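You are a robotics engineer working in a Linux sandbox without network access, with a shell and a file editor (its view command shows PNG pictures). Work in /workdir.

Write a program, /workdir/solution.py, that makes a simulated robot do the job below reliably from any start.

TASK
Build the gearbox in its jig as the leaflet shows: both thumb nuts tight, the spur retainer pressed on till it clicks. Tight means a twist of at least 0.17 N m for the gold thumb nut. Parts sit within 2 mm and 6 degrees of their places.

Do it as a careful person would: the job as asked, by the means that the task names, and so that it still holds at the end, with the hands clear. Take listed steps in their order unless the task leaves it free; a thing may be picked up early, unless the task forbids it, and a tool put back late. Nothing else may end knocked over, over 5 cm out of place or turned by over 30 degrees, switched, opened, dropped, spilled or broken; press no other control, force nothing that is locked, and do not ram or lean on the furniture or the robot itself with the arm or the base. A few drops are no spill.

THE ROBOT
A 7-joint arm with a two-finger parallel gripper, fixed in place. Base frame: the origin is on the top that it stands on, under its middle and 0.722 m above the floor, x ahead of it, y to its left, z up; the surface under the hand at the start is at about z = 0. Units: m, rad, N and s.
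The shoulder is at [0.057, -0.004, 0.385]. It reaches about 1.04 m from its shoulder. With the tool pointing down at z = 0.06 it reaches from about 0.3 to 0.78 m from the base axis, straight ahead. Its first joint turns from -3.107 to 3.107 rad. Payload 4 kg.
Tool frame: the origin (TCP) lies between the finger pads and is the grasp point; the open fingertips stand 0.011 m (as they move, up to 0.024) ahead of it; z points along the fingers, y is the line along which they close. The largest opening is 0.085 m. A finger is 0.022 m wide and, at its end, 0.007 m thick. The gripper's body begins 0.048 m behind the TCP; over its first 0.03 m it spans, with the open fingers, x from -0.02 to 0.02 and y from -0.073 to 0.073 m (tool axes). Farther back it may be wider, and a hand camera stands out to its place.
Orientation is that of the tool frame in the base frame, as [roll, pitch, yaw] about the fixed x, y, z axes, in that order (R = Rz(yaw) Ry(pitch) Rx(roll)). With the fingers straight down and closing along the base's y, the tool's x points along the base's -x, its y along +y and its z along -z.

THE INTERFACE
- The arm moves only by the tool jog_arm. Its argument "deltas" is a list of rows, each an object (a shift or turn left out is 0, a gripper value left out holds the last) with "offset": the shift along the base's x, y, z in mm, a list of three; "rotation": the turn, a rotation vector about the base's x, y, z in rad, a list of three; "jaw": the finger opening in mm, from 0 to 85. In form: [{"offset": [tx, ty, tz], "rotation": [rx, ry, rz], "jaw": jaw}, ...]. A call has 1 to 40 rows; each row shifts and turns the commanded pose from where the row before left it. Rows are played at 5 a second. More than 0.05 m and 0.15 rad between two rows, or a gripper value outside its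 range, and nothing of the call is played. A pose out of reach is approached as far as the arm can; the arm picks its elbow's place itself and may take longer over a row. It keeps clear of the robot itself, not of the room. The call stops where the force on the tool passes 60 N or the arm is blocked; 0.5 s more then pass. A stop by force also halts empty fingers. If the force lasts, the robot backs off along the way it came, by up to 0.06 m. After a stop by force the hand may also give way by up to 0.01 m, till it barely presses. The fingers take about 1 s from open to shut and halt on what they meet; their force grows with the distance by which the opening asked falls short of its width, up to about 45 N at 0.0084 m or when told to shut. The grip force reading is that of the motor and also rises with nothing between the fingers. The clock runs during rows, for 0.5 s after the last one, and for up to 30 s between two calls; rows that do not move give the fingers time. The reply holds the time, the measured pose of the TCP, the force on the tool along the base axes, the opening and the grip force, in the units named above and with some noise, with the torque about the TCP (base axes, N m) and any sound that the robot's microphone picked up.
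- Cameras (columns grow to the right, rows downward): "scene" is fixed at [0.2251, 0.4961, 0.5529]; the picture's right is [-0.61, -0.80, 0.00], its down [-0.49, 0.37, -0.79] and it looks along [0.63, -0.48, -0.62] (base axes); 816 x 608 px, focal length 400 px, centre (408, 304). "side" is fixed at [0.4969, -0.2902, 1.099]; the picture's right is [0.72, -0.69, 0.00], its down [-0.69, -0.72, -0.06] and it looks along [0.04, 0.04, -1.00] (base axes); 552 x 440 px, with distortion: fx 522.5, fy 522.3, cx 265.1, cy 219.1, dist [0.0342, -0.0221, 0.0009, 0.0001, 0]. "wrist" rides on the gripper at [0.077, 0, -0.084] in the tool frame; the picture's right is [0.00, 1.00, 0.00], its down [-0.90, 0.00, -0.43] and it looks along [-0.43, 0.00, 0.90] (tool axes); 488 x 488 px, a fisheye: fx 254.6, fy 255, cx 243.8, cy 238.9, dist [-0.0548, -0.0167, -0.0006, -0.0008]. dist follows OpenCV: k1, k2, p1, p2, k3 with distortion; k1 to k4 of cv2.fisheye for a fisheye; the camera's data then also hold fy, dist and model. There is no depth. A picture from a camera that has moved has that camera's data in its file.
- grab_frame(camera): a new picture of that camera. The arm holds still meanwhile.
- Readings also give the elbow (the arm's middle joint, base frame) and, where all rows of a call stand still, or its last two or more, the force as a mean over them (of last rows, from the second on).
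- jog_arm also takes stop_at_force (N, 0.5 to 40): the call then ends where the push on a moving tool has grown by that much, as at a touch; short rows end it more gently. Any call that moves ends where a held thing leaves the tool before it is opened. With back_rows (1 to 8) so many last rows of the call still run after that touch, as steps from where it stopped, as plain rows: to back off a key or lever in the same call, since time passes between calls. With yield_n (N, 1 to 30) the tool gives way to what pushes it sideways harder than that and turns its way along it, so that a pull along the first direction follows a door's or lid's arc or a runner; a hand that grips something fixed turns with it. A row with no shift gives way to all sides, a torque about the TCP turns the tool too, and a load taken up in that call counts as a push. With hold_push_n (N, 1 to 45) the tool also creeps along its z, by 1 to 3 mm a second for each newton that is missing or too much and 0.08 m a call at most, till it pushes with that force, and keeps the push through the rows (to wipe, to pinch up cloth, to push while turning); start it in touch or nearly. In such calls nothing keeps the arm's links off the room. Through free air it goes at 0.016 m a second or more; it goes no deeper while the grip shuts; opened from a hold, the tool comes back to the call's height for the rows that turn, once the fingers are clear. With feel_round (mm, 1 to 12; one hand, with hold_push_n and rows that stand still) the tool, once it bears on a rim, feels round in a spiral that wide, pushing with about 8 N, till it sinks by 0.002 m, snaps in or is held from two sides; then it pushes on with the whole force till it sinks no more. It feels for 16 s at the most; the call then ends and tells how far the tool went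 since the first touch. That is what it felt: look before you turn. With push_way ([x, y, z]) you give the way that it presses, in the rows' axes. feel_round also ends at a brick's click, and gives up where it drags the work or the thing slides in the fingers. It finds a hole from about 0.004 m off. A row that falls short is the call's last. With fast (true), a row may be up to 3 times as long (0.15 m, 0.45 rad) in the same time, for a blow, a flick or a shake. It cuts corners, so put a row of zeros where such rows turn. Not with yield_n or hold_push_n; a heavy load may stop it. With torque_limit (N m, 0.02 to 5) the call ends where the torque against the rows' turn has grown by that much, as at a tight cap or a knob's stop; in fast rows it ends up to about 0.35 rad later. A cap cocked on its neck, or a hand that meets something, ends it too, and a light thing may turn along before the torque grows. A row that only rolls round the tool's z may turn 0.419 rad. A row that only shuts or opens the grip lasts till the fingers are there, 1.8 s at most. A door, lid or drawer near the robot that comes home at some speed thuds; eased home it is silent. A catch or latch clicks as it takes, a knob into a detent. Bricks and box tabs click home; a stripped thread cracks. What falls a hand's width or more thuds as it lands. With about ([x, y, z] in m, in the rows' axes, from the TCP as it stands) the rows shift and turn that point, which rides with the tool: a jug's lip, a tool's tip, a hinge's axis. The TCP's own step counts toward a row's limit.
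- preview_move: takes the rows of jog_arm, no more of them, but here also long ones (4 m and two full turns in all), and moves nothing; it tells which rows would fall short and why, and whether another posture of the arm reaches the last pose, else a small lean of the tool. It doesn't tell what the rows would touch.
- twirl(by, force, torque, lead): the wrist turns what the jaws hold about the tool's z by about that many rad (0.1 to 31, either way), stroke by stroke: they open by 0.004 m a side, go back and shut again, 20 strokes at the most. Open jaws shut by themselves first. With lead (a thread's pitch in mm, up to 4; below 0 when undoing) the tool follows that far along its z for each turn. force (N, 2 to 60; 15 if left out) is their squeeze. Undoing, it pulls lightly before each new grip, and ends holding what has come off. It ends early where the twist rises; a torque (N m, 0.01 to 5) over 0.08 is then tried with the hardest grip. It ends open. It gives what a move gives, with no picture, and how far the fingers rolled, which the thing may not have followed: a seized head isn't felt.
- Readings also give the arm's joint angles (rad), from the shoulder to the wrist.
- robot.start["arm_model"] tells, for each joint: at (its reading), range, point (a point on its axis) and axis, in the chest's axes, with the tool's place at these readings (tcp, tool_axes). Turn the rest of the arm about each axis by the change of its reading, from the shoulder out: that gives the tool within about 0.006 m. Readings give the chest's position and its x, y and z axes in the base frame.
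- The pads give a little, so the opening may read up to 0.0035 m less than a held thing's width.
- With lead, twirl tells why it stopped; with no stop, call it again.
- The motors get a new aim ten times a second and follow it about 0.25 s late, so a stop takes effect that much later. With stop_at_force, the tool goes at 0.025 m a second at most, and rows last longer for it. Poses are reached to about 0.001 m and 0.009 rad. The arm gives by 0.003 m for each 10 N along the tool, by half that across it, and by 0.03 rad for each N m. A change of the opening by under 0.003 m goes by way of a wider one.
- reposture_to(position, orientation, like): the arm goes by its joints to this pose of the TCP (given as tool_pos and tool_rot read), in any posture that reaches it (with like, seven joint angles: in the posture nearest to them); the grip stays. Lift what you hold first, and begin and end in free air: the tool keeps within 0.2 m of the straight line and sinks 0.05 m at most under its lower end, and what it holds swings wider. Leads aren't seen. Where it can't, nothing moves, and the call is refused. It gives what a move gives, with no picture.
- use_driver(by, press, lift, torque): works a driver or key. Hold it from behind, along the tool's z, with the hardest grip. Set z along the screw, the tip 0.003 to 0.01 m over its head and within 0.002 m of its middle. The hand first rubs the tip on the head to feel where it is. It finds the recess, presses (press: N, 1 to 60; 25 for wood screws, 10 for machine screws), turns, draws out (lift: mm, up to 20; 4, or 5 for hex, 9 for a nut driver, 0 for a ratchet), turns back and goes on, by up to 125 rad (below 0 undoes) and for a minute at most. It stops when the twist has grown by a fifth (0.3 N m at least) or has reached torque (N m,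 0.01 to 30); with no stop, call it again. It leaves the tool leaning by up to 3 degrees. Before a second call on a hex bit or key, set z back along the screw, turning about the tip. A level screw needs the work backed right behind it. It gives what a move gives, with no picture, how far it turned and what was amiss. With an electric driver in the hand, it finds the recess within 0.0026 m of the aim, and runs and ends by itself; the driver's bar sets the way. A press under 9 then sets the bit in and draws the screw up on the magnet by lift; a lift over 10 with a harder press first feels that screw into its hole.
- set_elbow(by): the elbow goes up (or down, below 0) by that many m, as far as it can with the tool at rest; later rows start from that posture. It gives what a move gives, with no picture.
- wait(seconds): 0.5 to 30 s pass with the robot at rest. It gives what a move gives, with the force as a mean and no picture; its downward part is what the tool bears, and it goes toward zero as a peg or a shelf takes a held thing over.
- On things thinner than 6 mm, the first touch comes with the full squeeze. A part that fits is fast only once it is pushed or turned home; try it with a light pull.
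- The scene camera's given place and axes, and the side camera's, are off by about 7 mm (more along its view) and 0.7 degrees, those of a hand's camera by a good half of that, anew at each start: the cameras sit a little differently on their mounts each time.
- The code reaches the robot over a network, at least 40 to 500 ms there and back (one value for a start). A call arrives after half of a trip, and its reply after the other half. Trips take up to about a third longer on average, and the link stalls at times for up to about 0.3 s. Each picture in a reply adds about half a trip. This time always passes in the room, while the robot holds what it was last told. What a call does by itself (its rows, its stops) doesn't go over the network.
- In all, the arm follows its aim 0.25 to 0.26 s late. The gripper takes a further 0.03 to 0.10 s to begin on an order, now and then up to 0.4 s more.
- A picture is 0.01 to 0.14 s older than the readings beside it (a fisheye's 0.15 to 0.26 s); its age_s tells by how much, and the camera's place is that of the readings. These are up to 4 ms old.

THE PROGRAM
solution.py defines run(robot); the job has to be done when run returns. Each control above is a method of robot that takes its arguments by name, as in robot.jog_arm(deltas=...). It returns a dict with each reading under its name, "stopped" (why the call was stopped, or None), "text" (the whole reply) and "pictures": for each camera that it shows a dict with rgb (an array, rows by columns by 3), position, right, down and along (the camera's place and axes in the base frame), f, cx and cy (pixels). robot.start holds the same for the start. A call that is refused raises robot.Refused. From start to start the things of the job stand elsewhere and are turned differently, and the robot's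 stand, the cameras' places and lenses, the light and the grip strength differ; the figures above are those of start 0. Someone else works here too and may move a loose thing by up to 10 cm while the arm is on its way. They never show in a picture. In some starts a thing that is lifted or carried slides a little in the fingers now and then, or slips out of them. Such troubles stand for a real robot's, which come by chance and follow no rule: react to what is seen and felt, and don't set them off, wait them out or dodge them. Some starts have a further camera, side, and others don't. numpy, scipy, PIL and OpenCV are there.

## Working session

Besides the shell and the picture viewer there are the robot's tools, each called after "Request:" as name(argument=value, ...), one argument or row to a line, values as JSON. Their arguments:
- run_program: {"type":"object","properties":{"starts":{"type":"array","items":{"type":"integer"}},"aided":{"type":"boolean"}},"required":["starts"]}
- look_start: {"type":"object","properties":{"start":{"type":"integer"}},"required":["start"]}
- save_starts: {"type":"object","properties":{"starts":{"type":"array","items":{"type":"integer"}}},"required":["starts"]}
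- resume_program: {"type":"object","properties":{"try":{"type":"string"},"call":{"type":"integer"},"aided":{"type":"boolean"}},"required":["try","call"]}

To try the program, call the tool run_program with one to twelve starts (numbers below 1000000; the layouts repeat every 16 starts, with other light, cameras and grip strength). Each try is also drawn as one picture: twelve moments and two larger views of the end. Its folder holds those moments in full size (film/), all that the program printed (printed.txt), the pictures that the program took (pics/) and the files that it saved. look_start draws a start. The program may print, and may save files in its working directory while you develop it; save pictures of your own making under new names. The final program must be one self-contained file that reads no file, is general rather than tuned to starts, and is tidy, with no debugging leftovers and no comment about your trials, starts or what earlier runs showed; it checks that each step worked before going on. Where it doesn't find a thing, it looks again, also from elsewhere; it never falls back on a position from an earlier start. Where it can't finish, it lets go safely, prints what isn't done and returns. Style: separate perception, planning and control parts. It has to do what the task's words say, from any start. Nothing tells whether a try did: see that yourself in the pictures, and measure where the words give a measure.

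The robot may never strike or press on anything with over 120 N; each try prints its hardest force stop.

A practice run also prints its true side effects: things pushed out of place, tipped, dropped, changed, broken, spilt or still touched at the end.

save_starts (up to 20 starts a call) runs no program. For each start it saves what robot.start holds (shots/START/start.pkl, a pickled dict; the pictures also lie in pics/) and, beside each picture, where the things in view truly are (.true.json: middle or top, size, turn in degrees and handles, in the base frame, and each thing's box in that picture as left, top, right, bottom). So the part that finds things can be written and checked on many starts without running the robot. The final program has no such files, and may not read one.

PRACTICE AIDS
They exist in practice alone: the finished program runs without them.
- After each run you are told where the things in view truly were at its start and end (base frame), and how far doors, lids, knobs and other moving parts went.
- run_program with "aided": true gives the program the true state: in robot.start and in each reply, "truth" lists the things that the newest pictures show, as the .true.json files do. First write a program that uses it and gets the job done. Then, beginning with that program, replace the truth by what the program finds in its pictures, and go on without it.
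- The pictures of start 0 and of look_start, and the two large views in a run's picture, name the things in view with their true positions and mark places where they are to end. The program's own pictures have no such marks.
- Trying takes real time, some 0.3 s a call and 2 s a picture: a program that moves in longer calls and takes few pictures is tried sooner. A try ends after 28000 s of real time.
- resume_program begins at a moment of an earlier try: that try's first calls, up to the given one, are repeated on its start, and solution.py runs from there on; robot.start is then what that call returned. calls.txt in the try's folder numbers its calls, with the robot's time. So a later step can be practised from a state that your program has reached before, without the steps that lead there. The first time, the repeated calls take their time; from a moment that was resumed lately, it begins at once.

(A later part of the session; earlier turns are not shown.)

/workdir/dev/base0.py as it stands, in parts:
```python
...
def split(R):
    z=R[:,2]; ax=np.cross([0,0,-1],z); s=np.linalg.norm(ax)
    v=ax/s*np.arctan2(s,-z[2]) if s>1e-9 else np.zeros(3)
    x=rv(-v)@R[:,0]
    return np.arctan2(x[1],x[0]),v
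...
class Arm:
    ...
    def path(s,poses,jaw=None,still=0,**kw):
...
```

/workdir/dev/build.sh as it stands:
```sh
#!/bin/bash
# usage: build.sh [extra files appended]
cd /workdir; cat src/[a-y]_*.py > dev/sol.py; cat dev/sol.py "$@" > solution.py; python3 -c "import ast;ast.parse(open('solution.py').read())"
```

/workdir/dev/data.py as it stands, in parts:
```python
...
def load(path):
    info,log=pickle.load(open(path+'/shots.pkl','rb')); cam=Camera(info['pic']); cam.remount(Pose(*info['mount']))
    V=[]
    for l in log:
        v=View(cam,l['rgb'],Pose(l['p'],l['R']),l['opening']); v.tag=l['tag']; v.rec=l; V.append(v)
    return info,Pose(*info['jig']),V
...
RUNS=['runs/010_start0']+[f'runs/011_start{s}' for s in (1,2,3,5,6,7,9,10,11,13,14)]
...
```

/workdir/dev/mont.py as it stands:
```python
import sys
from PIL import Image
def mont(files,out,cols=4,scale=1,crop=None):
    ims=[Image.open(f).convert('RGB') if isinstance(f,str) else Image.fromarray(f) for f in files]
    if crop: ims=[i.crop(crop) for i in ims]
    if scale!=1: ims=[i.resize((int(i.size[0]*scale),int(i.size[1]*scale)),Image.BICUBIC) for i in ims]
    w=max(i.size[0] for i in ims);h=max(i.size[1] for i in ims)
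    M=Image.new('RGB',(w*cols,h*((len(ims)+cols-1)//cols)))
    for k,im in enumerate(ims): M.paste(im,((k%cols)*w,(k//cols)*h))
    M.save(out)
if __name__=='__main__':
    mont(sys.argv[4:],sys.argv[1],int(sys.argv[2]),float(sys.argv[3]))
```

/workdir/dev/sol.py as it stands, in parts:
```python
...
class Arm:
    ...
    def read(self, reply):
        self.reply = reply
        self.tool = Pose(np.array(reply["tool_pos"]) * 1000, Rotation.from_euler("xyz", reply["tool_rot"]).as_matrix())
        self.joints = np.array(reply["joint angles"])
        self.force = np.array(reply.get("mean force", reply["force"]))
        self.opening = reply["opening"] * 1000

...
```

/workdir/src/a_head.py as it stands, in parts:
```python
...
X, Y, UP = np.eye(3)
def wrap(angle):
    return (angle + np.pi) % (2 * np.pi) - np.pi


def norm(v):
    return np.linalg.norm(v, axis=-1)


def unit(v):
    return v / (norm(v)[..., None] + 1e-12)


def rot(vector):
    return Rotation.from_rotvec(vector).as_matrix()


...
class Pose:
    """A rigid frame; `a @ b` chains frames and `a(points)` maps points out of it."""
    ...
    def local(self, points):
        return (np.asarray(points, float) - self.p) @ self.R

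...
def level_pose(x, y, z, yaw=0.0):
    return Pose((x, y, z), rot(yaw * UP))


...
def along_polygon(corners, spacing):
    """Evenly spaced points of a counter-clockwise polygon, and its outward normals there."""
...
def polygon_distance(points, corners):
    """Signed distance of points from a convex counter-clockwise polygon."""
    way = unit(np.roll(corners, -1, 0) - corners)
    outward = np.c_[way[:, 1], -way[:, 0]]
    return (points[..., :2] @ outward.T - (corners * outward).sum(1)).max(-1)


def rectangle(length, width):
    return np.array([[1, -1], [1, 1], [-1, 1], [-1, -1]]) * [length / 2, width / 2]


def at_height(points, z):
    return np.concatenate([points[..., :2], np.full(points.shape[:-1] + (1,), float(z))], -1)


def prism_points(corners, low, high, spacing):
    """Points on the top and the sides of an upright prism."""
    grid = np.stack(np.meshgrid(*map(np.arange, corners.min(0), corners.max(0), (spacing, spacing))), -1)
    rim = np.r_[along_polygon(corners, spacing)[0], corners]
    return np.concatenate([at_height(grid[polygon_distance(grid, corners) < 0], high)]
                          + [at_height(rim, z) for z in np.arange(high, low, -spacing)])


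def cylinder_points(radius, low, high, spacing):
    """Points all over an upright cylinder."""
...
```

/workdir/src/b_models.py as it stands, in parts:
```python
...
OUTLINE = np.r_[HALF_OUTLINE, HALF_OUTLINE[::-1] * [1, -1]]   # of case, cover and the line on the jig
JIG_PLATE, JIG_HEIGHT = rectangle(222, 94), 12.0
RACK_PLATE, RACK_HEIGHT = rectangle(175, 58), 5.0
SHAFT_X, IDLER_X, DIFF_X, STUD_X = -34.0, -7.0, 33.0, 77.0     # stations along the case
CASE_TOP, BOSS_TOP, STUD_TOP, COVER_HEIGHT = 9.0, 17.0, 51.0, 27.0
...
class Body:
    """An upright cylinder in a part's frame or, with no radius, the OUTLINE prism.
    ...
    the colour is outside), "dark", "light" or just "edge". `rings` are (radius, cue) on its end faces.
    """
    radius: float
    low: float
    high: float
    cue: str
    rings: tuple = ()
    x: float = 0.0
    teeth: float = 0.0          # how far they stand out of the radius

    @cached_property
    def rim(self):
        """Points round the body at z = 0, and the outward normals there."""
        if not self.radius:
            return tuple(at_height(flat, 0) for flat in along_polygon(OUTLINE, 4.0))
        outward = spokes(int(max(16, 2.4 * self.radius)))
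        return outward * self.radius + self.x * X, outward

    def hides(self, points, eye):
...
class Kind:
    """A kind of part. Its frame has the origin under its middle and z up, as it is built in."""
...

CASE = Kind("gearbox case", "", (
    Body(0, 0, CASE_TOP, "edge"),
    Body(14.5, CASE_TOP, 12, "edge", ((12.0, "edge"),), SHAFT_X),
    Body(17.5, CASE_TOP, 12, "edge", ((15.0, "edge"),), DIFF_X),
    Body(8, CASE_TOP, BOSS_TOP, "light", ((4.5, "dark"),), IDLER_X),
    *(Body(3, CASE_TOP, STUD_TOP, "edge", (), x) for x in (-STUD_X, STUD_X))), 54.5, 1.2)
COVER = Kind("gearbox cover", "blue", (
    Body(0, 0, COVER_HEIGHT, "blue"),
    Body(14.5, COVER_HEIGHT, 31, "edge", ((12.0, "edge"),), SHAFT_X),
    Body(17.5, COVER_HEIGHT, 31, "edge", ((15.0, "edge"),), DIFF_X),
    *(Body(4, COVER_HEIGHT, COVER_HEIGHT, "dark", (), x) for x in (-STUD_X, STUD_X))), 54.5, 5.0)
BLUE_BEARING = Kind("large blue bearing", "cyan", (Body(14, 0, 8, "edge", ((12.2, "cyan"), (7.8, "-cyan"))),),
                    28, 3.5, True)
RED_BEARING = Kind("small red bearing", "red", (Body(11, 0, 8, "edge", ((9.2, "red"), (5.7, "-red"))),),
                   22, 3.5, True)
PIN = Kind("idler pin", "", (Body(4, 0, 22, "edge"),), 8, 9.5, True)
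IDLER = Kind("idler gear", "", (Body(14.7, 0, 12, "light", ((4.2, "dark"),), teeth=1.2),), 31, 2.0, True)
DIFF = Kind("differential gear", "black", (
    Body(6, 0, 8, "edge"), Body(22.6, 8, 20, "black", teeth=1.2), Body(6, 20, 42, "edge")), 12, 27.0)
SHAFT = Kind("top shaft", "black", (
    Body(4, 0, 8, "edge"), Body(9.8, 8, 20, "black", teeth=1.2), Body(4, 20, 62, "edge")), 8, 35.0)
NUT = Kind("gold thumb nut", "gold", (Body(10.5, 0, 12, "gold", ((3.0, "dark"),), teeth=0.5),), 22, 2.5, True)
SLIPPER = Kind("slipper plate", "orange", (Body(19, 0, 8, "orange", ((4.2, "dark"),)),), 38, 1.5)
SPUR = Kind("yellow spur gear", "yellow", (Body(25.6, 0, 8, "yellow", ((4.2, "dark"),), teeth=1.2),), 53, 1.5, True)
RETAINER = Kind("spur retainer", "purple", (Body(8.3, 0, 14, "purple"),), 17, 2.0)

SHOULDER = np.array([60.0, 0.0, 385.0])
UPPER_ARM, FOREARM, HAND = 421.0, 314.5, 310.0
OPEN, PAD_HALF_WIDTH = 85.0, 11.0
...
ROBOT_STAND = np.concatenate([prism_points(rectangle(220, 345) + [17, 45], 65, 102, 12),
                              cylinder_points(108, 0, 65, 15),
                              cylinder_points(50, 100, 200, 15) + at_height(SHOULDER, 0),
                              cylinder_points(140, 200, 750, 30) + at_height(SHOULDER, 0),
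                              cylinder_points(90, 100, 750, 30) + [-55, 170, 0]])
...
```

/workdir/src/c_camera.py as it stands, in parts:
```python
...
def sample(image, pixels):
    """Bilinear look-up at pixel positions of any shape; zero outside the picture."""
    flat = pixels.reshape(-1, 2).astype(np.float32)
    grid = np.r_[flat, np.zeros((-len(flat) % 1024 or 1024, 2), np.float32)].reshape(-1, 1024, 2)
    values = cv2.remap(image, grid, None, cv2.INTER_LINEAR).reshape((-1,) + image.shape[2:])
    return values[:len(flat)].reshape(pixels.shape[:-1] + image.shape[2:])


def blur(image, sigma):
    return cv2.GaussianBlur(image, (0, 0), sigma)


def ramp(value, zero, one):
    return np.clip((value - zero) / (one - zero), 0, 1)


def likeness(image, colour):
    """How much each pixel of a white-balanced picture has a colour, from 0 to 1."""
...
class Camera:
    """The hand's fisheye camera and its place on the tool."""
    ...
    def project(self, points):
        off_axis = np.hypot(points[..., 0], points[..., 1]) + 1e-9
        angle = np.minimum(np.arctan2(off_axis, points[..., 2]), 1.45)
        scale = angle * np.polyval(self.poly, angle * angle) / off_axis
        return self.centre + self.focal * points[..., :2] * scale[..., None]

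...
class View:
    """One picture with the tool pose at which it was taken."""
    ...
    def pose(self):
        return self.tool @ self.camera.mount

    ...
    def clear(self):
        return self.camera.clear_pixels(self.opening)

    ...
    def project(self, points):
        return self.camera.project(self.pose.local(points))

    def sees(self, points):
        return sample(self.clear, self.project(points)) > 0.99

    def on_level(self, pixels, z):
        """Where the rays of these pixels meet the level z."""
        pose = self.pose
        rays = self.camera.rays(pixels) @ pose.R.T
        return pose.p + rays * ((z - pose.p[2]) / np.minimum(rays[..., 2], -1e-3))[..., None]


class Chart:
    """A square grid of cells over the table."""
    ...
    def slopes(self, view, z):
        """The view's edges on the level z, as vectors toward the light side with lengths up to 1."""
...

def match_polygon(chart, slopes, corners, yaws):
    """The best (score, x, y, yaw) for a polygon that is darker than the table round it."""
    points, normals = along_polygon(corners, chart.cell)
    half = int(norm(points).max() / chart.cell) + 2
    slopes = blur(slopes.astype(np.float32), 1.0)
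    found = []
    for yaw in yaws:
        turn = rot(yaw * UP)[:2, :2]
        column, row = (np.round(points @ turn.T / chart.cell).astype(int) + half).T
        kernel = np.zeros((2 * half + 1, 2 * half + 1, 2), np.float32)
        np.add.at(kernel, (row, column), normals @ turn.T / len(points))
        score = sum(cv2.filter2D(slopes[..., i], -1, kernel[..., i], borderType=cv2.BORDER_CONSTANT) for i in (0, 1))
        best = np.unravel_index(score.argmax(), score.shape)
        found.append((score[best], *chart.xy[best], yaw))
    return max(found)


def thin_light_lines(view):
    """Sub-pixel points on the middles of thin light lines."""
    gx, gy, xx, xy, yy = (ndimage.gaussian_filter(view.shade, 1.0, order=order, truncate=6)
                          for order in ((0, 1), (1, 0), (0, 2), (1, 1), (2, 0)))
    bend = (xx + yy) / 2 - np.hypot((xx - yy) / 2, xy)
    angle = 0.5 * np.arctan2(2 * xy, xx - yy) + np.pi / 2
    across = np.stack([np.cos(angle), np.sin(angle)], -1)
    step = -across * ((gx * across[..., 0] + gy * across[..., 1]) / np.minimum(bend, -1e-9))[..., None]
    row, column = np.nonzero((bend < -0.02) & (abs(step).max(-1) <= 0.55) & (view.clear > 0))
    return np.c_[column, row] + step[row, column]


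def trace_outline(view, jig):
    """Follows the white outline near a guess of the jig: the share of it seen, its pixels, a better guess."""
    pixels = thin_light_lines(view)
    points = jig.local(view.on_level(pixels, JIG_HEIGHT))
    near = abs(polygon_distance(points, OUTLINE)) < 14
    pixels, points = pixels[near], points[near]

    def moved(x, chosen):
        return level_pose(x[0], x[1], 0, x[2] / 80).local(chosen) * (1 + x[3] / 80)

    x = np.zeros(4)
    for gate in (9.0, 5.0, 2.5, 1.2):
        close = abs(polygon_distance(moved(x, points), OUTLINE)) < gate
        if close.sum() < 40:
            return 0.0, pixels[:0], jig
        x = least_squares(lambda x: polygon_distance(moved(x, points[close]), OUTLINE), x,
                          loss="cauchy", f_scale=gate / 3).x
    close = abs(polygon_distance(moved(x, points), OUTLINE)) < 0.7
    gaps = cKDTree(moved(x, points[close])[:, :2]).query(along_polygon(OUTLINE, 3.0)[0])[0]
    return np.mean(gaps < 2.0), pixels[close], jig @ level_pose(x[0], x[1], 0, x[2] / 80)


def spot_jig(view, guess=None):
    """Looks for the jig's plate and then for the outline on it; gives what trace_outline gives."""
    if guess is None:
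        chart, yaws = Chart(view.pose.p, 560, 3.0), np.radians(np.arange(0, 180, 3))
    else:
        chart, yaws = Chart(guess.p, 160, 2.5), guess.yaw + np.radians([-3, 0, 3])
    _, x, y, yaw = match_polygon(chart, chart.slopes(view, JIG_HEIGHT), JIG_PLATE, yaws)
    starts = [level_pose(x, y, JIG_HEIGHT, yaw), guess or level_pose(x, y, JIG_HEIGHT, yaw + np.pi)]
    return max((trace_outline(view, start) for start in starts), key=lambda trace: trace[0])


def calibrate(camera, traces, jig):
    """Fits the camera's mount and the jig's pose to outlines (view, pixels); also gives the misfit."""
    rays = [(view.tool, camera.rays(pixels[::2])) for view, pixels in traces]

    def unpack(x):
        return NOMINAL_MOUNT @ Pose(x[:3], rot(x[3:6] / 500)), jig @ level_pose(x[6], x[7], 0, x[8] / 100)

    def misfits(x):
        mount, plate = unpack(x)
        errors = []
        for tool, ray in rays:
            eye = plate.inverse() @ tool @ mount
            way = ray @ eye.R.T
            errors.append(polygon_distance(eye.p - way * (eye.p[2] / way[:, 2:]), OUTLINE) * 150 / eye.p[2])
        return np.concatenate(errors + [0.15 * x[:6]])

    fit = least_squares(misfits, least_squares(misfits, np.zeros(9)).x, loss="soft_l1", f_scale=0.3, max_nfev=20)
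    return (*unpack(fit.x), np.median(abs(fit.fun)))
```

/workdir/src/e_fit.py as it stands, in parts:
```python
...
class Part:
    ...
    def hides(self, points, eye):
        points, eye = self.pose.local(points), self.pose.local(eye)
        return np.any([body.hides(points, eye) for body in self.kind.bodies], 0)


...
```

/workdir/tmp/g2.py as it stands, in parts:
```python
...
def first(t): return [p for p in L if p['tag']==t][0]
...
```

```bash
cd /workdir && python3 - <<'E'
s=open('src/b_models.py').read()
a=s.index('CASE = Kind('); b=s.index('SHOULDER = ')
s=s[:a]+'''CASE = Kind("gearbox case", "", (
    Body(0, 0, CASE_TOP, "edge"),
    Body(14.1, CASE_TOP, 12.8, "light", ((11.6, "dark"),), SHAFT_X),
    Body(17.1, CASE_TOP, 12.8, "light", ((14.6, "dark"),), DIFF_X),
    Body(8, CASE_TOP, BOSS_TOP, "light", ((4.0, "dark"),), IDLER_X),
    *(Body(3, CASE_TOP, STUD_TOP, "edge", (), x) for x in (-STUD_X, STUD_X))), 54.5, 1.2)
COVER = Kind("gearbox cover", "blue", (
    Body(0, 0, COVER_HEIGHT, "blue"),
    Body(14.2, COVER_HEIGHT, 31, "edge", (), SHAFT_X, hollow=True),
    Body(17.2, COVER_HEIGHT, 31, "edge", (), DIFF_X, hollow=True),
    *(Body(radius, COVER_HEIGHT, COVER_HEIGHT, "dark", (), x)
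      for x, radius in ((-STUD_X, 3), (SHAFT_X, 5.4), (DIFF_X, 7.3), (STUD_X, 3)))), 54.5, 5.0)
BLUE_BEARING = Kind("large blue bearing", "cyan", (
    Body(14, 0, 8, "edge", ((11.8, "cyan"), (8.0, "-cyan"), (6.4, "dark"))),), 28, 3.5, True)
RED_BEARING = Kind("small red bearing", "red", (
    Body(11, 0, 8, "edge", ((9.1, "red"), (5.7, "-red"), (3.9, "dark"))),), 22, 3.5, True)
PIN = Kind("idler pin", "", (Body(4, 0, 22, "edge"),), 8, 9.5, True)
IDLER = Kind("idler gear", "", (Body(15.1, 0, 12, "light", ((3.7, "dark"),), teeth=0.9),), 31, 2.0, True)
DIFF = Kind("differential gear", "black", (
    Body(6, 0, 8, "edge"), Body(23.2, 8, 20, "black", teeth=1.0), Body(6, 20, 42, "edge")), 12, 27.0)
SHAFT = Kind("top shaft", "black", (
    Body(4, 0, 8, "edge"), Body(10.6, 8, 20, "black", teeth=0.8), Body(4, 20, 62, "edge")), 8, 35.0)
NUT = Kind("gold thumb nut", "gold", (Body(10.6, 0, 12, "gold", ((2.7, "dark"),), teeth=0.5),), 22, 2.5, True)
SLIPPER = Kind("slipper plate", "orange", (Body(19, 0, 8, "orange", ((3.7, "dark"),)),), 38, 1.5)
SPUR = Kind("yellow spur gear", "yellow", (Body(26.6, 0, 8, "yellow", ((3.7, "dark"),), teeth=0.9),), 53, 1.5, True)
RETAINER = Kind("spur retainer", "purple", (Body(7.9, 0, 14, "purple", teeth=0.5),), 17, 2.0)

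'''+s[b:]
s=s.replace('''    teeth: float = 0.0          # how far they stand out of the radius
''','''    teeth: float = 0.0          # how far they stand out of the radius
    hollow: bool = False
''')
open('src/b_models.py','w').write(s)
s=open('src/e_fit.py').read()
s=s.replace("for body in self.kind.bodies], 0)","for body in self.kind.bodies if not body.hollow], 0)")
open('src/e_fit.py','w').write(s)

s=open('src/c_camera.py').read()
a=s.index('def match_polygon'); b=s.index('def thin_light_lines')
s=s[:a].rstrip()+'''

    def marks(self, points):
        """1 on the cells that the points fall into."""
        edges = [np.r_[ticks, ticks[-1] + self.cell] - self.cell / 2 for ticks in (self.xy[:, 0, 1], self.xy[0, :, 0])]
        return np.float32(np.histogram2d(points[:, 1], points[:, 0], edges)[0] > 0)

    def match(self, field, corners, yaws):
        """For each cell, the best score and yaw of a polygon: along marks, or darker than the table on slopes."""
        points, normals = along_polygon(corners, self.cell)
        half = int(norm(points).max() / self.cell) + 2
        layers = cv2.split(blur(np.float32(field), 1.0))
        best, best_yaw = np.full(field.shape[:2], -np.inf), np.zeros(field.shape[:2])
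        for yaw in yaws:
            turn = rot(yaw * UP)[:2, :2]
            column, row = (np.round(points @ turn.T / self.cell).astype(int) + half).T
            kernel = np.zeros((2 * half + 1, 2 * half + 1, len(layers)), np.float32)
            np.add.at(kernel, (row, column), (normals @ turn.T if len(layers) > 1 else 1) / len(points))
            score = sum(cv2.filter2D(layer, -1, kernel[..., index], borderType=cv2.BORDER_CONSTANT)
                        for index, layer in enumerate(layers))
            best_yaw[score > best], best = yaw, np.maximum(best, score)
        return best, best_yaw

    def peaks(self, score, yaws=None, z=0.0, count=1, apart=20.0):
        """Level poses at the highest peaks of a score."""
        row, column = np.nonzero((score == ndimage.maximum_filter(score, int(2 * apart / self.cell))) & (score > 0))
        order = np.argsort(-score[row, column])[:count]
        return [level_pose(*self.xy[cell], z, 0.0 if yaws is None else yaws[cell])
                for cell in zip(row[order], column[order])]


'''+s[b:]
s=s.replace('''def trace_outline(view, jig):''','''def trace_outline(view, pixels, jig):''').replace('''    pixels = thin_light_lines(view)
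    points = jig.local''','''    points = jig.local''')
a=s.index('def spot_jig'); b=s.index('def calibrate')
s=s[:a]+'''def spot_jig(view, guess=None):
    """Looks for the jig's plate and then for the outline on it; gives what trace_outline gives."""
    guesses, turns = [guess], np.radians([-3, 0, 3])
    if guess is None:
        chart = Chart(view.pose.p, 560, 3.0)
        plates = chart.match(chart.slopes(view, JIG_HEIGHT), JIG_PLATE, np.radians(np.arange(0, 180, 4)))
        guesses, turns = chart.peaks(*plates, count=3, apart=60), np.radians(np.r_[-12:13:3, 168:193:3])
    pixels = thin_light_lines(view)
    traces = [(0.0, pixels[:0], guess)]
    for rough in guesses:
        chart = Chart(rough.p, 150, 2.0)
        lines = chart.match(chart.marks(view.on_level(pixels, JIG_HEIGHT)), OUTLINE, rough.yaw + turns)
        traces += [trace_outline(view, pixels, pose) for pose in chart.peaks(*lines, JIG_HEIGHT, 2, 8)]
    return max(traces, key=lambda trace: trace[0])


'''+s[b:]
open('src/c_camera.py','w').write(s)
E
dev/build.sh; python3 - <<'E'
import sys; sys.path.insert(0,'dev')
from data import *
for r in RUNS+['runs/011_start15']:
    info,log=pickle.load(open(r+'/shots.pkl','rb')); cam=Camera(info['pic']); out=[]; t=time.time()
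    J=Pose(*info['jig']) if 'jig' in info else level_pose(562,-136,12,-.785)
    for l in log:
        if l['tag'] not in ('first','sweep','survey'): continue
        v=View(cam,l['rgb'],Pose(l['p'],l['R']),l['opening']); sh,px,j=spot_jig(v)
        out.append('%.2f%s'%(sh,'' if j is not None and norm(j.p-J.p)<20 and abs(wrap(j.yaw-J.yaw))<.1 else '!'))
    print(r,*out,'%.1f'%((time.time()-t)/len(out)))
E
```

```text
runs/010_start0 0.86 0.90 0.34! 0.35! 0.91 0.58! 0.79 0.8
runs/011_start1 0.79 0.89 0.30! 0.67 0.94 0.31! 1.0
runs/011_start2 0.31! 0.77 0.90 0.26! 0.30! 0.92 0.33! 0.67 1.1
runs/011_start3 0.48! 0.86 0.90 0.31! 0.41! 0.88 0.28! 0.74 0.9
runs/011_start5 0.87 0.91 0.25! 0.40! 0.94 0.30! 0.73 1.0
runs/011_start6 0.85 0.90 0.36! 0.32! 0.90 0.34! 0.33! 1.0
runs/011_start7 0.76 0.93 0.81 0.71 0.90 0.67 0.36 0.8
runs/011_start9 0.43! 0.30! 0.63 0.32! 0.92 0.88 0.30! 0.29! 0.93 0.86 0.82 1.1
runs/011_start10 0.77 0.87 0.23! 0.92 0.79 0.79 0.7
runs/011_start11 0.80 0.83 0.90 0.33! 0.36! 0.90 0.40! 0.76 0.8
runs/011_start13 0.88 0.40! 0.94 0.91 0.25! 0.28! 0.94 0.87 0.84 0.8
runs/011_start14 0.81 0.76 0.87 0.92 0.31! 0.65 0.94 0.37! 0.78 0.8
runs/011_start15 0.40! 0.30! 0.81 0.94 0.79 0.57 0.28! 0.9
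```

```bash
cd /workdir && cat > src/g_survey.py <<'E'
# ======================================================================================
# Perception: finding things on the table
# ======================================================================================


def stereo_points(first, second):
    """Points of the room that can be matched between two pictures a small sideways step apart."""
    strength = abs(np.gradient(blur(first.shade, 1.0), axis=1)) * cv2.erode(first.clear, np.ones((15, 15)))
    row, column = np.nonzero((strength == ndimage.maximum_filter(strength, 5)) & (strength > 0.025))
    pixels = np.c_[column, row][::len(row) // 1500 + 1]
    rays, nearness = first.camera.rays(pixels) @ first.pose.R.T, np.linspace(1 / 3000, 1 / 90, 140)
    window = np.stack(np.meshgrid(np.arange(-6, 7, 1.5), np.arange(-4, 5, 2)), -1).reshape(-1, 2)

    def patches(view, centres):
        values = sample(view.layer(""), centres[:, None] + window)
        return unit(values - values.mean(1, keepdims=True))

    wanted = patches(first, pixels)
    likes = np.stack([(wanted * patches(second, second.project(first.pose.p + rays / near))).sum(1)
                      for near in nearness], 1)
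    best = np.clip(likes.argmax(1), 1, len(nearness) - 2)
    before, peak, after = (likes[np.arange(len(best)), best + step] for step in (-1, 0, 1))
    rival = np.where(abs(np.arange(len(nearness)) - best[:, None]) > 4, likes, -1).max(1)
    exact = best + 0.5 * (after - before) / (2 * peak - before - after + 1e-9)
    points = first.pose.p + rays / np.interp(exact, np.arange(len(nearness)), nearness)[:, None]
    return points[(peak > 0.88) & (1 - rival > 2.5 * (1 - peak) + 0.02) & second.sees(points)]


def find_sheet(points):
    """The largest steep flat sheet among points, as a cloud from the table up, and the points left over."""
    random = np.random.default_rng(0)
    a, b, c = points[random.integers(len(points), size=(3, 1500))]
    normals = unit(np.cross(b - a, c - a))
    votes = (abs(points @ normals.T - (a * normals).sum(1)) < 5) & (abs(abs(normals[:, 2]) - 0.45) < 0.4)
    members = points[votes[:, votes.sum(0).argmax()]]
    if len(members) < 50:
        return None, points
    across = unit(np.cross(UP, normals[votes.sum(0).argmax()]))
    members = members[np.argsort(members @ across)]
    members = max(np.split(members, np.flatnonzero(np.diff(members @ across) > 60) + 1), key=len)
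    normal = np.linalg.svd(members - members.mean(0), full_matrices=False)[2][-1]
    across = unit(np.cross(UP, normal))
    sheet = Pose(members.mean(0), np.c_[across, np.cross(normal, across), normal])
    ends = np.sort(sheet.local(members)[:, 0])[[1, -2]] + [-18, 18]
    slope = (np.array([0, CEILING]) - sheet.p[2]) / sheet.R[2, 1]
    grid = np.stack(np.meshgrid(np.linspace(*ends, 40), np.linspace(*slope, 36)), -1).reshape(-1, 2)
    cloud = sheet(at_height(grid, 0))
    return cloud, points[cKDTree(cloud).query(points)[0] > 30]


def find_obstacles(pairs):
    """Clouds for the leaflets and for whatever else stands taller than the parts."""
    points = np.concatenate([stereo_points(*pair) for pair in pairs])
    points = points[(points[:, 2] > 25) & (points[:, 2] < CEILING) & (norm(points - SHOULDER) < 1250)]
    points = points[cKDTree(ROBOT_STAND).query(points)[0] > 50]
    clouds = []
    while len(points) > 50:
        sheet, points = find_sheet(points)
        if sheet is None:
            break
        clouds.append(sheet)
    points = points[points[:, 2] > 72]
    crowded = cKDTree(points).query(points, 5)[0][:, -1] < 20
    for top in np.unique(np.round(points[crowded] / 15) * 15, axis=0):
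        clouds.append(cylinder_points(14, 0, top[2] + 15, 14) + at_height(top, 0))
    return clouds


class Mosaic(Chart):
    """The table from above, blended from several views."""

    LEVEL = 10.0

    def __init__(self, views, centre, half, cell):
        super().__init__(centre, half, cell)
        total, weights = 0.0, 1e-9
        for view in views:
            pixels = self.pixels(view, self.LEVEL)
            inset = ramp(cv2.distanceTransform(np.uint8(np.pad(view.clear[1:-1, 1:-1], 1)), cv2.DIST_L2, 3), 3, 30)
            weight = sample(inset, pixels) * (300 / norm(at_height(self.xy, 0) - view.pose.p)) ** 5
            shade = sample(view.shade, pixels)
            layers = np.dstack([sample(view.balanced, pixels), self.slopes(view, self.LEVEL),
                                shade - blur(shade, 12 / cell)])
            total, weights = total + np.float32(layers * weight[..., None]), weights + np.float32(weight)
        self.image, self.edges, self.detail = np.split(total / weights[..., None], [3, 5], -1)

    def blobs(self, colour, radius):
        """For each cell, how much it is the middle of a patch of that colour and size."""
        layer = likeness(self.image, colour)
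        return blur(layer, 0.6 * radius / self.cell) - blur(layer, 1.3 * radius / self.cell) - 0.02

    @cached_property
    def specks(self):
        """For each cell, how much it is the middle of a small dark spot."""
        (yy, xy), (_, xx) = map(np.gradient, np.gradient(blur(self.detail, 3.5 / self.cell)))
        return ((xx + yy) / 2 - 0.7 * np.hypot((xx - yy) / 2, xy)) / self.cell ** 2 - 0.0004

    def candidates(self, kind, vacant, count):
        """Rough poses where a part of this kind might be, the likeliest first."""
        if kind.is_round:
            score = self.blobs(kind.colour, kind.radius) if kind.colour else self.specks
            return self.peaks(score * vacant, count=count, apart=max(kind.radius, 10))
        edges = self.edges
        if kind.colour:
            edges = -np.stack(np.gradient(blur(likeness(self.image, kind.colour), 3 / self.cell))[::-1], -1)
        score, yaws = self.match(edges, OUTLINE, np.radians(np.arange(0, 360, 5)))
        return self.peaks(score * vacant, yaws, count=min(count, 3), apart=40)


def find_rack(mosaic, jig):
    """A cloud for the low plate with three bosses that stands near the jig, if there is one."""
    score, yaws = mosaic.match(mosaic.edges, RACK_PLATE, np.radians(np.arange(0, 180, 3)))
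    score *= polygon_distance(jig.local(at_height(mosaic.xy, 0)), JIG_PLATE) > 20
    bosses = [cylinder_points(13, 0, 16, 4) + x * X for x in RACK_BOSSES]
    return [rack(np.concatenate([prism_points(RACK_PLATE, 0, RACK_HEIGHT, 4.5), *bosses]))
            for rack in mosaic.peaks(score - 0.25, yaws)]


E
python3 - <<'E'
s=open('/workdir/src/b_models.py').read()
s=s.replace("RACK_PLATE, RACK_HEIGHT = rectangle(175, 58), 5.0","RACK_PLATE, RACK_HEIGHT, RACK_BOSSES = rectangle(175, 58), 5.0, (-55, 0, 55)")
s=s.replace("SHOULDER = np","CEILING = 280.0                                                # nothing on the table stands taller\nSHOULDER = np")
open('/workdir/src/b_models.py','w').write(s)
E
dev/build.sh; cat > tmp/t4.py <<'E'
import sys; sys.path.insert(0,'dev')
from data import *
ims=[]
for r in [RUNS[int(a)] for a in sys.argv[1:]]:
    info,jig,V=load(r); t=time.time()
    pairs=[(v,V[i+1]) for i,v in enumerate(V) if v.tag=='survey']
    C=find_obstacles(pairs); t1=time.time()
    M=Mosaic([v for v in V if v.tag in('survey','cal')],jig.p,500,2.0); t2=time.time()
    im=np.uint8(np.clip(M.image*200,0,255)); R=find_rack(M,jig); t3=time.time()
    for c in C+R:
        for p in c[::1]:
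            u,w=((p[:2]-M.xy[0,0])/2).astype(int)
            if 0<=u<500 and 0<=w<500: im[w,u]=(255,0,0)
    for t_ in info['truth']:
        if 'leaflet' in t_['name']:
            P=level_pose(*np.array(t_['centre'])*1000,np.radians(t_['yaw']))(at_height(rectangle(*np.array(t_['size'][:2])*1000),0))
            cv2.polylines(im,[np.int32((P[:,:2]-M.xy[0,0])/2)],True,(0,200,0))
    print(r,len(C),'%.1f %.1f %.1f'%(t1-t,t2-t1,t3-t2)); ims.append(im[::-1])
mont(ims,'tmp/m.png',3)
E
python3 tmp/t4.py 0 1 3 7 8 9
```

```text
runs/010_start0 11 0.8 0.8 2.1
runs/011_start1 1 0.6 0.8 2.1
runs/011_start3 6 0.7 0.8 2.1
runs/011_start9 10 0.8 0.8 2.0
runs/011_start10 7 0.6 0.7 2.0
runs/011_start11 6 0.7 0.8 2.1
```

View /workdir/tmp/m.png

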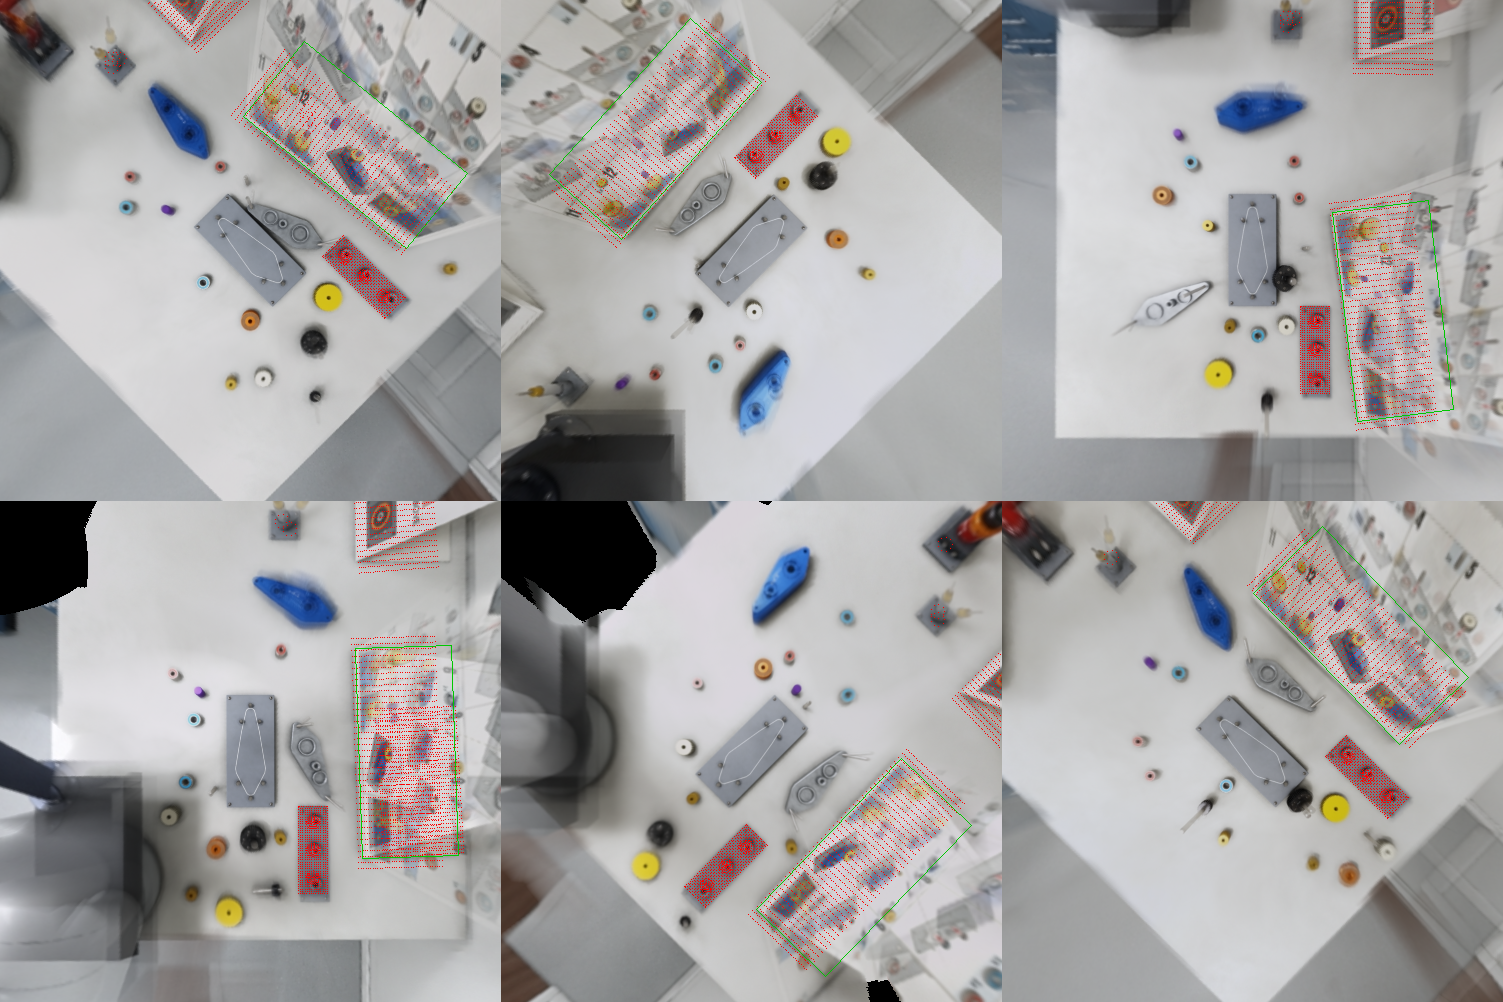

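```bash
cd /workdir && cat > tmp/t5.py <<'E'
import sys; sys.path.insert(0,'dev')
from data import *
for r in RUNS:
    info,jig,V=load(r)
    pairs=[(v,V[i+1]) for i,v in enumerate(V) if v.tag=='survey']
    P=np.concatenate([stereo_points(*p) for p in pairs]); P=P[(P[:,2]>25)&(P[:,2]<280)&(norm(P-SHOULDER)<1250)]; P=P[cKDTree(ROBOT_STAND).query(P)[0]>50]
    for c in find_obstacles(pairs):
        if len(c)==1440: P=P[cKDTree(c).query(P)[0]>30]
    L=jig.local(P)+[0,0,12]; rotor=norm(L[:,:2]-[-456,70])<25
    work=(abs(L[:,0])<420)&(abs(L[:,1])<280)&(L[:,2]>66)
    print(r[-7:],np.sort(L[rotor,2]).round(),'| work',L[work].round().astype(int).tolist())
E
python3 tmp/t5.py
```

```text
_start0 [ 27.  31.  34.  59.  63.  68.  72.  73.  83.  84.  85.  98. 100. 108.] | work [[-7, 275, 76], [-26, 279, 94], [-18, 276, 77], [-36, 275, 85], [-107, 278, 97], [-110, 265, 87], [-125, 265, 92], [-147, 265, 94], [-84, 269, 89], [-103, 273, 90], [-117, 277, 92], [-154, 279, 100], [-161, 274, 104], [-174, 258, 70], [-183, 270, 81], [-187, 260, 93]]
_start1 [] | work [[-391, 272, 71], [-406, 274, 76]]
_start2 [ 36.  37.  60.  76.  78.  78.  81.  81.  85.  90.  92. 100. 106.] | work []
_start3 [ 30.  38.  59.  63.  78.  85.  86.  98.  99. 108.] | work [[127, -31, 78]]
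_start5 [ 39.  58.  71.  76.  77.  94. 102. 108. 119.] | work [[-44, 275, 221]]
_start6 [43. 70. 81. 89. 90. 99.] | work [[-15, 156, 66], [-200, 23, 67], [11, 37, 67], [8, 34, 68], [23, 38, 68], [-412, 276, 74]]
_start7 [25. 26. 33. 35. 37. 81. 89. 94.] | work [[228, 265, 107], [166, 240, 93], [153, 250, 97], [131, 239, 95], [121, 259, 105], [-21, 246, 98], [-136, 226, 74]]
_start9 [ 27.  47.  67.  73.  76.  76.  79.  84.  89. 102. 110.] | work [[216, -260, 263], [-376, 225, 79], [-374, 235, 99], [-387, 242, 105], [-367, 248, 137]]
start10 [ 30.  33.  37.  63.  77.  77.  79.  88.  92. 101. 104. 112.] | work []
start11 [ 44.  45.  51.  52.  59.  73.  73.  88.  89. 101.] | work [[182, 245, 129], [181, 249, 101], [182, 276, 180], [160, 245, 105], [152, 268, 146], [151, 233, 106], [144, 248, 105], [141, 233, 105], [133, 249, 106], [126, 241, 95], [117, 245, 91], [96, 251, 114], [97, 260, 138], [86, 254, 115], [75, 259, 118], [47, 230, 70], [18, 271, 140], [-17, 268, 158]]
start13 [ 32.  34.  46.  62.  64.  71.  74.  76.  77.  81.  88. 101.] | work [[214, -246, 272], [294, -205, 276], [-418, 225, 85], [-369, 217, 78], [-370, 226, 95], [-372, 233, 102], [-381, 232, 115], [-365, 246, 141]]
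start14 [ 30.  57.  67.  73.  75.  76.  80.  81.  90.  97. 106. 116.] | work [[-176, 272, 159], [-342, 224, 97], [82, 122, 67], [-34, 265, 159], [-66, 242, 103], [-358, 224, 86], [-363, 265, 144], [-405, 265, 139]]
```

```bash
cd /workdir && cat > tmp/t6.py <<'E'
import sys; sys.path.insert(0,'dev')
from data import *
ims=[]
for r in RUNS:
    info,jig,V=load(r)
    t=[t for t in info['truth'] if t['name']=='gearbox leaflet'][0]; F=level_pose(*np.array(t['centre'][:2])*1000,0,np.radians(t['yaw']))
    pairs=[(v,V[i+1]) for i,v in enumerate(V) if v.tag=='survey']
    im=np.full((330,330,3),255,np.uint8)
    for p,col in zip(pairs,[(255,0,0),(0,160,0),(0,0,255),(200,150,0),(200,0,200),(0,170,170)]):
        L=F.local(stereo_points(*p)); L=L[abs(L[:,0])<220]
        for x,y,z in L: cv2.circle(im,(int(y+200),int(300-z)),1,col,-1)
    for c in find_obstacles(pairs):
        L=F.local(c)
        if len(c)==1440 and abs(L[:,0].mean())<200:
            print(r[-7:],L[[0,39,-40,-1]].round().astype(int).tolist())
            for x,y,z in L[::40]: cv2.circle(im,(int(y+200),int(300-z)),1,(0,0,0),-1)
    ims.append(im)
mont(ims,'tmp/m.png',4)
E
python3 tmp/t6.py
```

```text
_start0 [[-230, -111, 0], [209, -113, 0], [-230, 59, 280], [210, 57, 280]]
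_start1 [[228, -100, 0], [-229, -102, 0], [227, 74, 280], [-229, 72, 280]]
_start2 [[211, -110, 0], [-228, -108, 0], [212, 74, 280], [-227, 76, 280]]
_start3 [[227, -102, 0], [-229, -100, 0], [228, 61, 280], [-228, 63, 280]]
_start5 [[231, -99, 0], [-225, -102, 0], [230, 71, 280], [-226, 68, 280]]
_start6 [[-229, -104, 0], [227, -101, 0], [-230, 72, 280], [225, 75, 280]]
_start6 [[-341, -307, 0], [-191, -247, 0], [-208, -638, 280], [-59, -578, 280]]
_start7 [[-230, -102, 0], [232, -78, 0], [-239, 70, 280], [223, 94, 280]]
_start9 [[-230, -103, 0], [230, -104, 0], [-230, 64, 280], [231, 62, 280]]
_start9 [[209, -54, 0], [-84, -60, 0], [205, 107, 280], [-88, 100, 280]]
start10 [[-229, -103, 0], [228, -99, 0], [-231, 56, 280], [227, 60, 280]]
start11 [[-229, -94, 0], [228, -86, 0], [-231, 66, 280], [225, 74, 280]]
start13 [[227, -93, 0], [-234, -96, 0], [227, 62, 280], [-235, 60, 280]]
start14 [[-207, -104, 0], [228, -109, 0], [-205, 74, 280], [230, 68, 280]]
```

View /workdir/tmp/m.png

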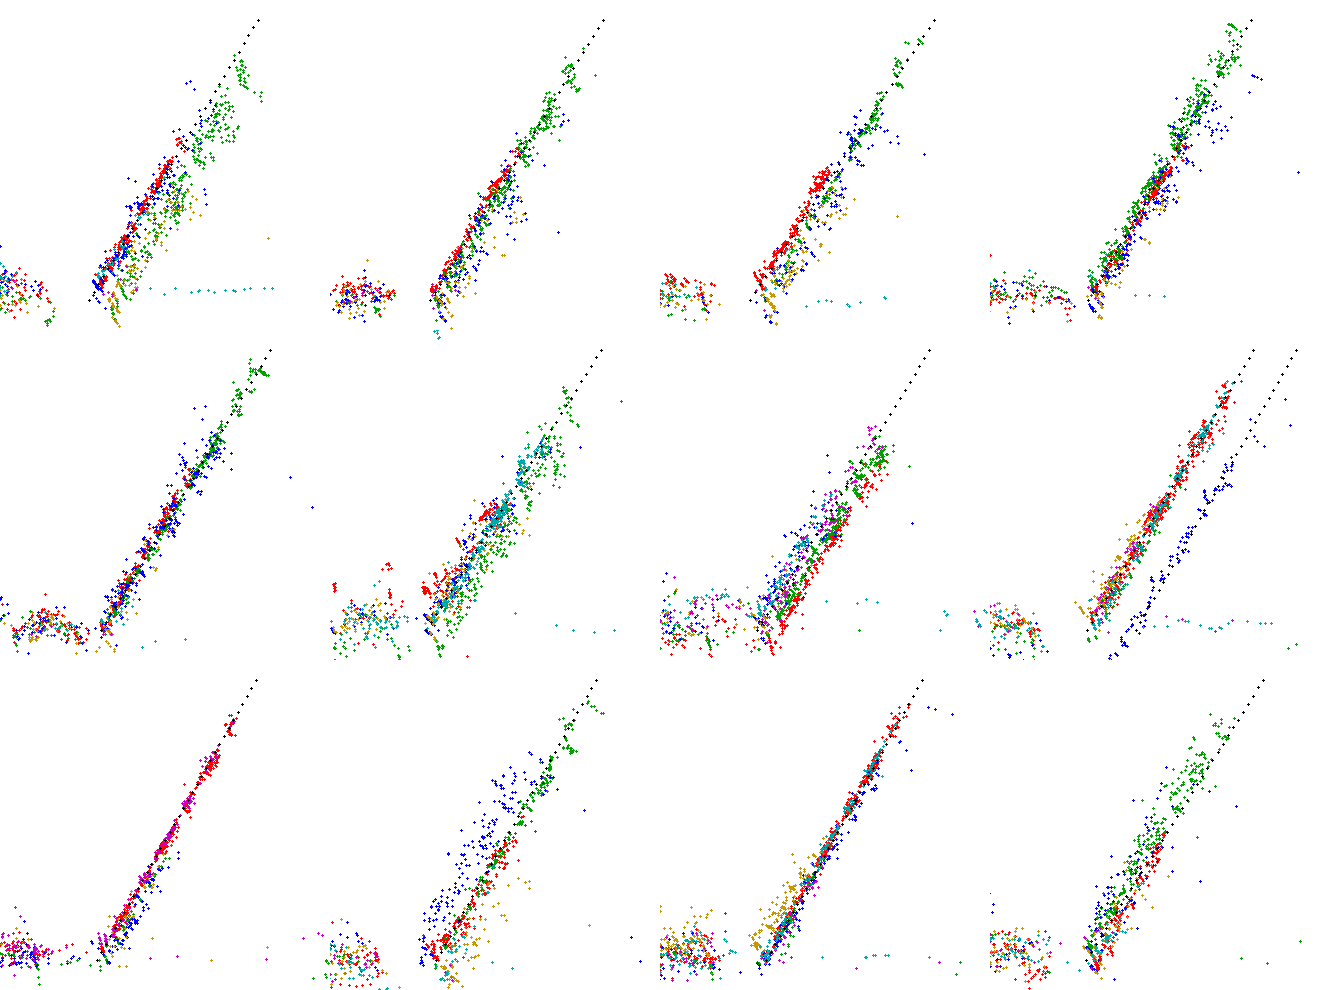

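```bash
cd /workdir && cat > tmp/t7.py <<'E'
import sys; sys.path.insert(0,'dev')
from data import *
for r in [RUNS[i] for i in (0,5,7,9)]:
    info,jig,V=load(r); print(r)
    for v in V:
        if v.tag in('cal','survey','pair'):
            sh,px,j=spot_jig(v,jig)
            if sh>.6: print('  ',v.tag,(v.tool.R.T@(j.p-jig.p))[:2],end='' if v.tag!='pair' else '\n')
for r in ('runs/008_start8','runs/009_start8'):
    L=pickle.load(open(r+'/shots.pkl','rb'))
    print([(l['tag'][:4],(l['R'].T@(l['position']-l['p'])*1000-[77,0,-84]).round(1).tolist()) for l in L[:16]])
E
python3 tmp/t7.py
```

```text
runs/010_start0
   cal [-0.08 -0.06]   cal [ 0.15 -0.2 ]   cal [-0.27 -0.15]   cal [-0.24 -0.11]   cal [-0.07  0.09]   cal [ 0.23 -0.03]   survey [0.12 1.03]   pair [ 0.43 -0.51]
   survey [ 0.67 -1.43]   pair [ 0.42 -1.92]
   survey [ 0.46 -0.22]   pair [-0.03  0.44]
   survey [-2.23  0.18]   pair [-1.24 -0.68]
runs/011_start6
   cal [-0.07  0.37]   cal [0.01 0.02]   cal [-0.2  -0.12]   cal [0.4  0.14]   cal [-0.1   0.35]   cal [ 0.18 -0.85]   survey [ 1.37 -0.2 ]   pair [-0.57 -0.57]
   survey [-1.25  1.43]   survey [-1.16  1.54]   pair [-1.66  1.29]
   survey [-1.76 -0.76]   pair [-1.84 -0.98]
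   survey [ 2.05 -3.72]   pair [ 1.55 -3.24]
   survey [2.52 1.34]   pair [1.68 1.15]
runs/011_start9
   cal [0.02 0.12]   cal [0.22 0.17]   cal [ 0.01 -0.03]   cal [ 0.16 -0.39]   cal [-0.    0.06]   cal [0.28 0.26]   survey [-0.63  0.15]   pair [0.33 0.25]
   survey [ 1.45 -2.49]   pair [ 0.9  -0.47]
   survey [0.33 0.73]   pair [0.3  0.69]
   survey [-0.56  1.54]   pair [-0.42  1.58]
   survey [-0.56  0.93]   pair [-0.59  1.52]
runs/011_start11
   cal [-0.36  1.45]   cal [-0.11  0.05]   cal [0.24 0.12]   cal [0.44 0.1 ]   cal [-0.02  0.15]   cal [ 0.13 -1.08]   survey [ 0.2 -0.2]   pair [-0.85  0.86]
   survey [-2.12 -0.24]   pair [-2.64  0.57]
   survey [ 2.48 -3.07]   pair [ 1.48 -1.01]
[('pre ', [-0.2, -0.8, 0.3]), ('grip', [-0.4, -0.3, -0.0]), ('lift', [0.1, -0.8, 0.1]), ('abov', [-0.2, -0.4, 0.3]), ('post', [-0.3, -0.3, -0.0]), ('pre ', [-0.0, -0.6, -0.0]), ('grip', [-0.1, -0.5, -0.1]), ('lift', [-0.1, -0.5, 0.3]), ('abov', [-0.0, -0.6, 0.2]), ('post', [0.0, -0.8, 0.1]), ('pre ', [-0.1, -0.6, 0.1]), ('grip', [-0.3, -0.6, 0.2]), ('lift', [-0.4, -0.6, 0.2]), ('abov', [0.1, -0.5, 0.3]), ('post', [-0.3, -0.6, 0.0]), ('pre ', [-0.2, -0.5, 0.1])]
[('pre ', [-0.4, -0.7, 0.2]), ('grip', [-0.0, -0.6, -0.1]), ('lift', [-0.4, -0.5, -0.2]), ('abov', [-0.4, -0.5, 0.0]), ('post', [0.2, -0.5, 0.2]), ('side', [-0.1, -0.2, 0.2]), ('side', [-0.1, -0.5, 0.6]), ('pre ', [-0.1, -1.0, 0.3]), ('grip', [0.0, -0.3, 0.4]), ('lift', [0.4, -0.7, 0.4]), ('abov', [-0.1, -0.5, 0.1]), ('post', [0.0, -0.5, 0.3]), ('pre ', [-0.1, -0.9, 0.0]), ('grip', [-0.1, -0.6, 0.1]), ('lift', [0.0, -0.8, 0.1]), ('abov', [-0.1, -0.7, 0.2])]
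```

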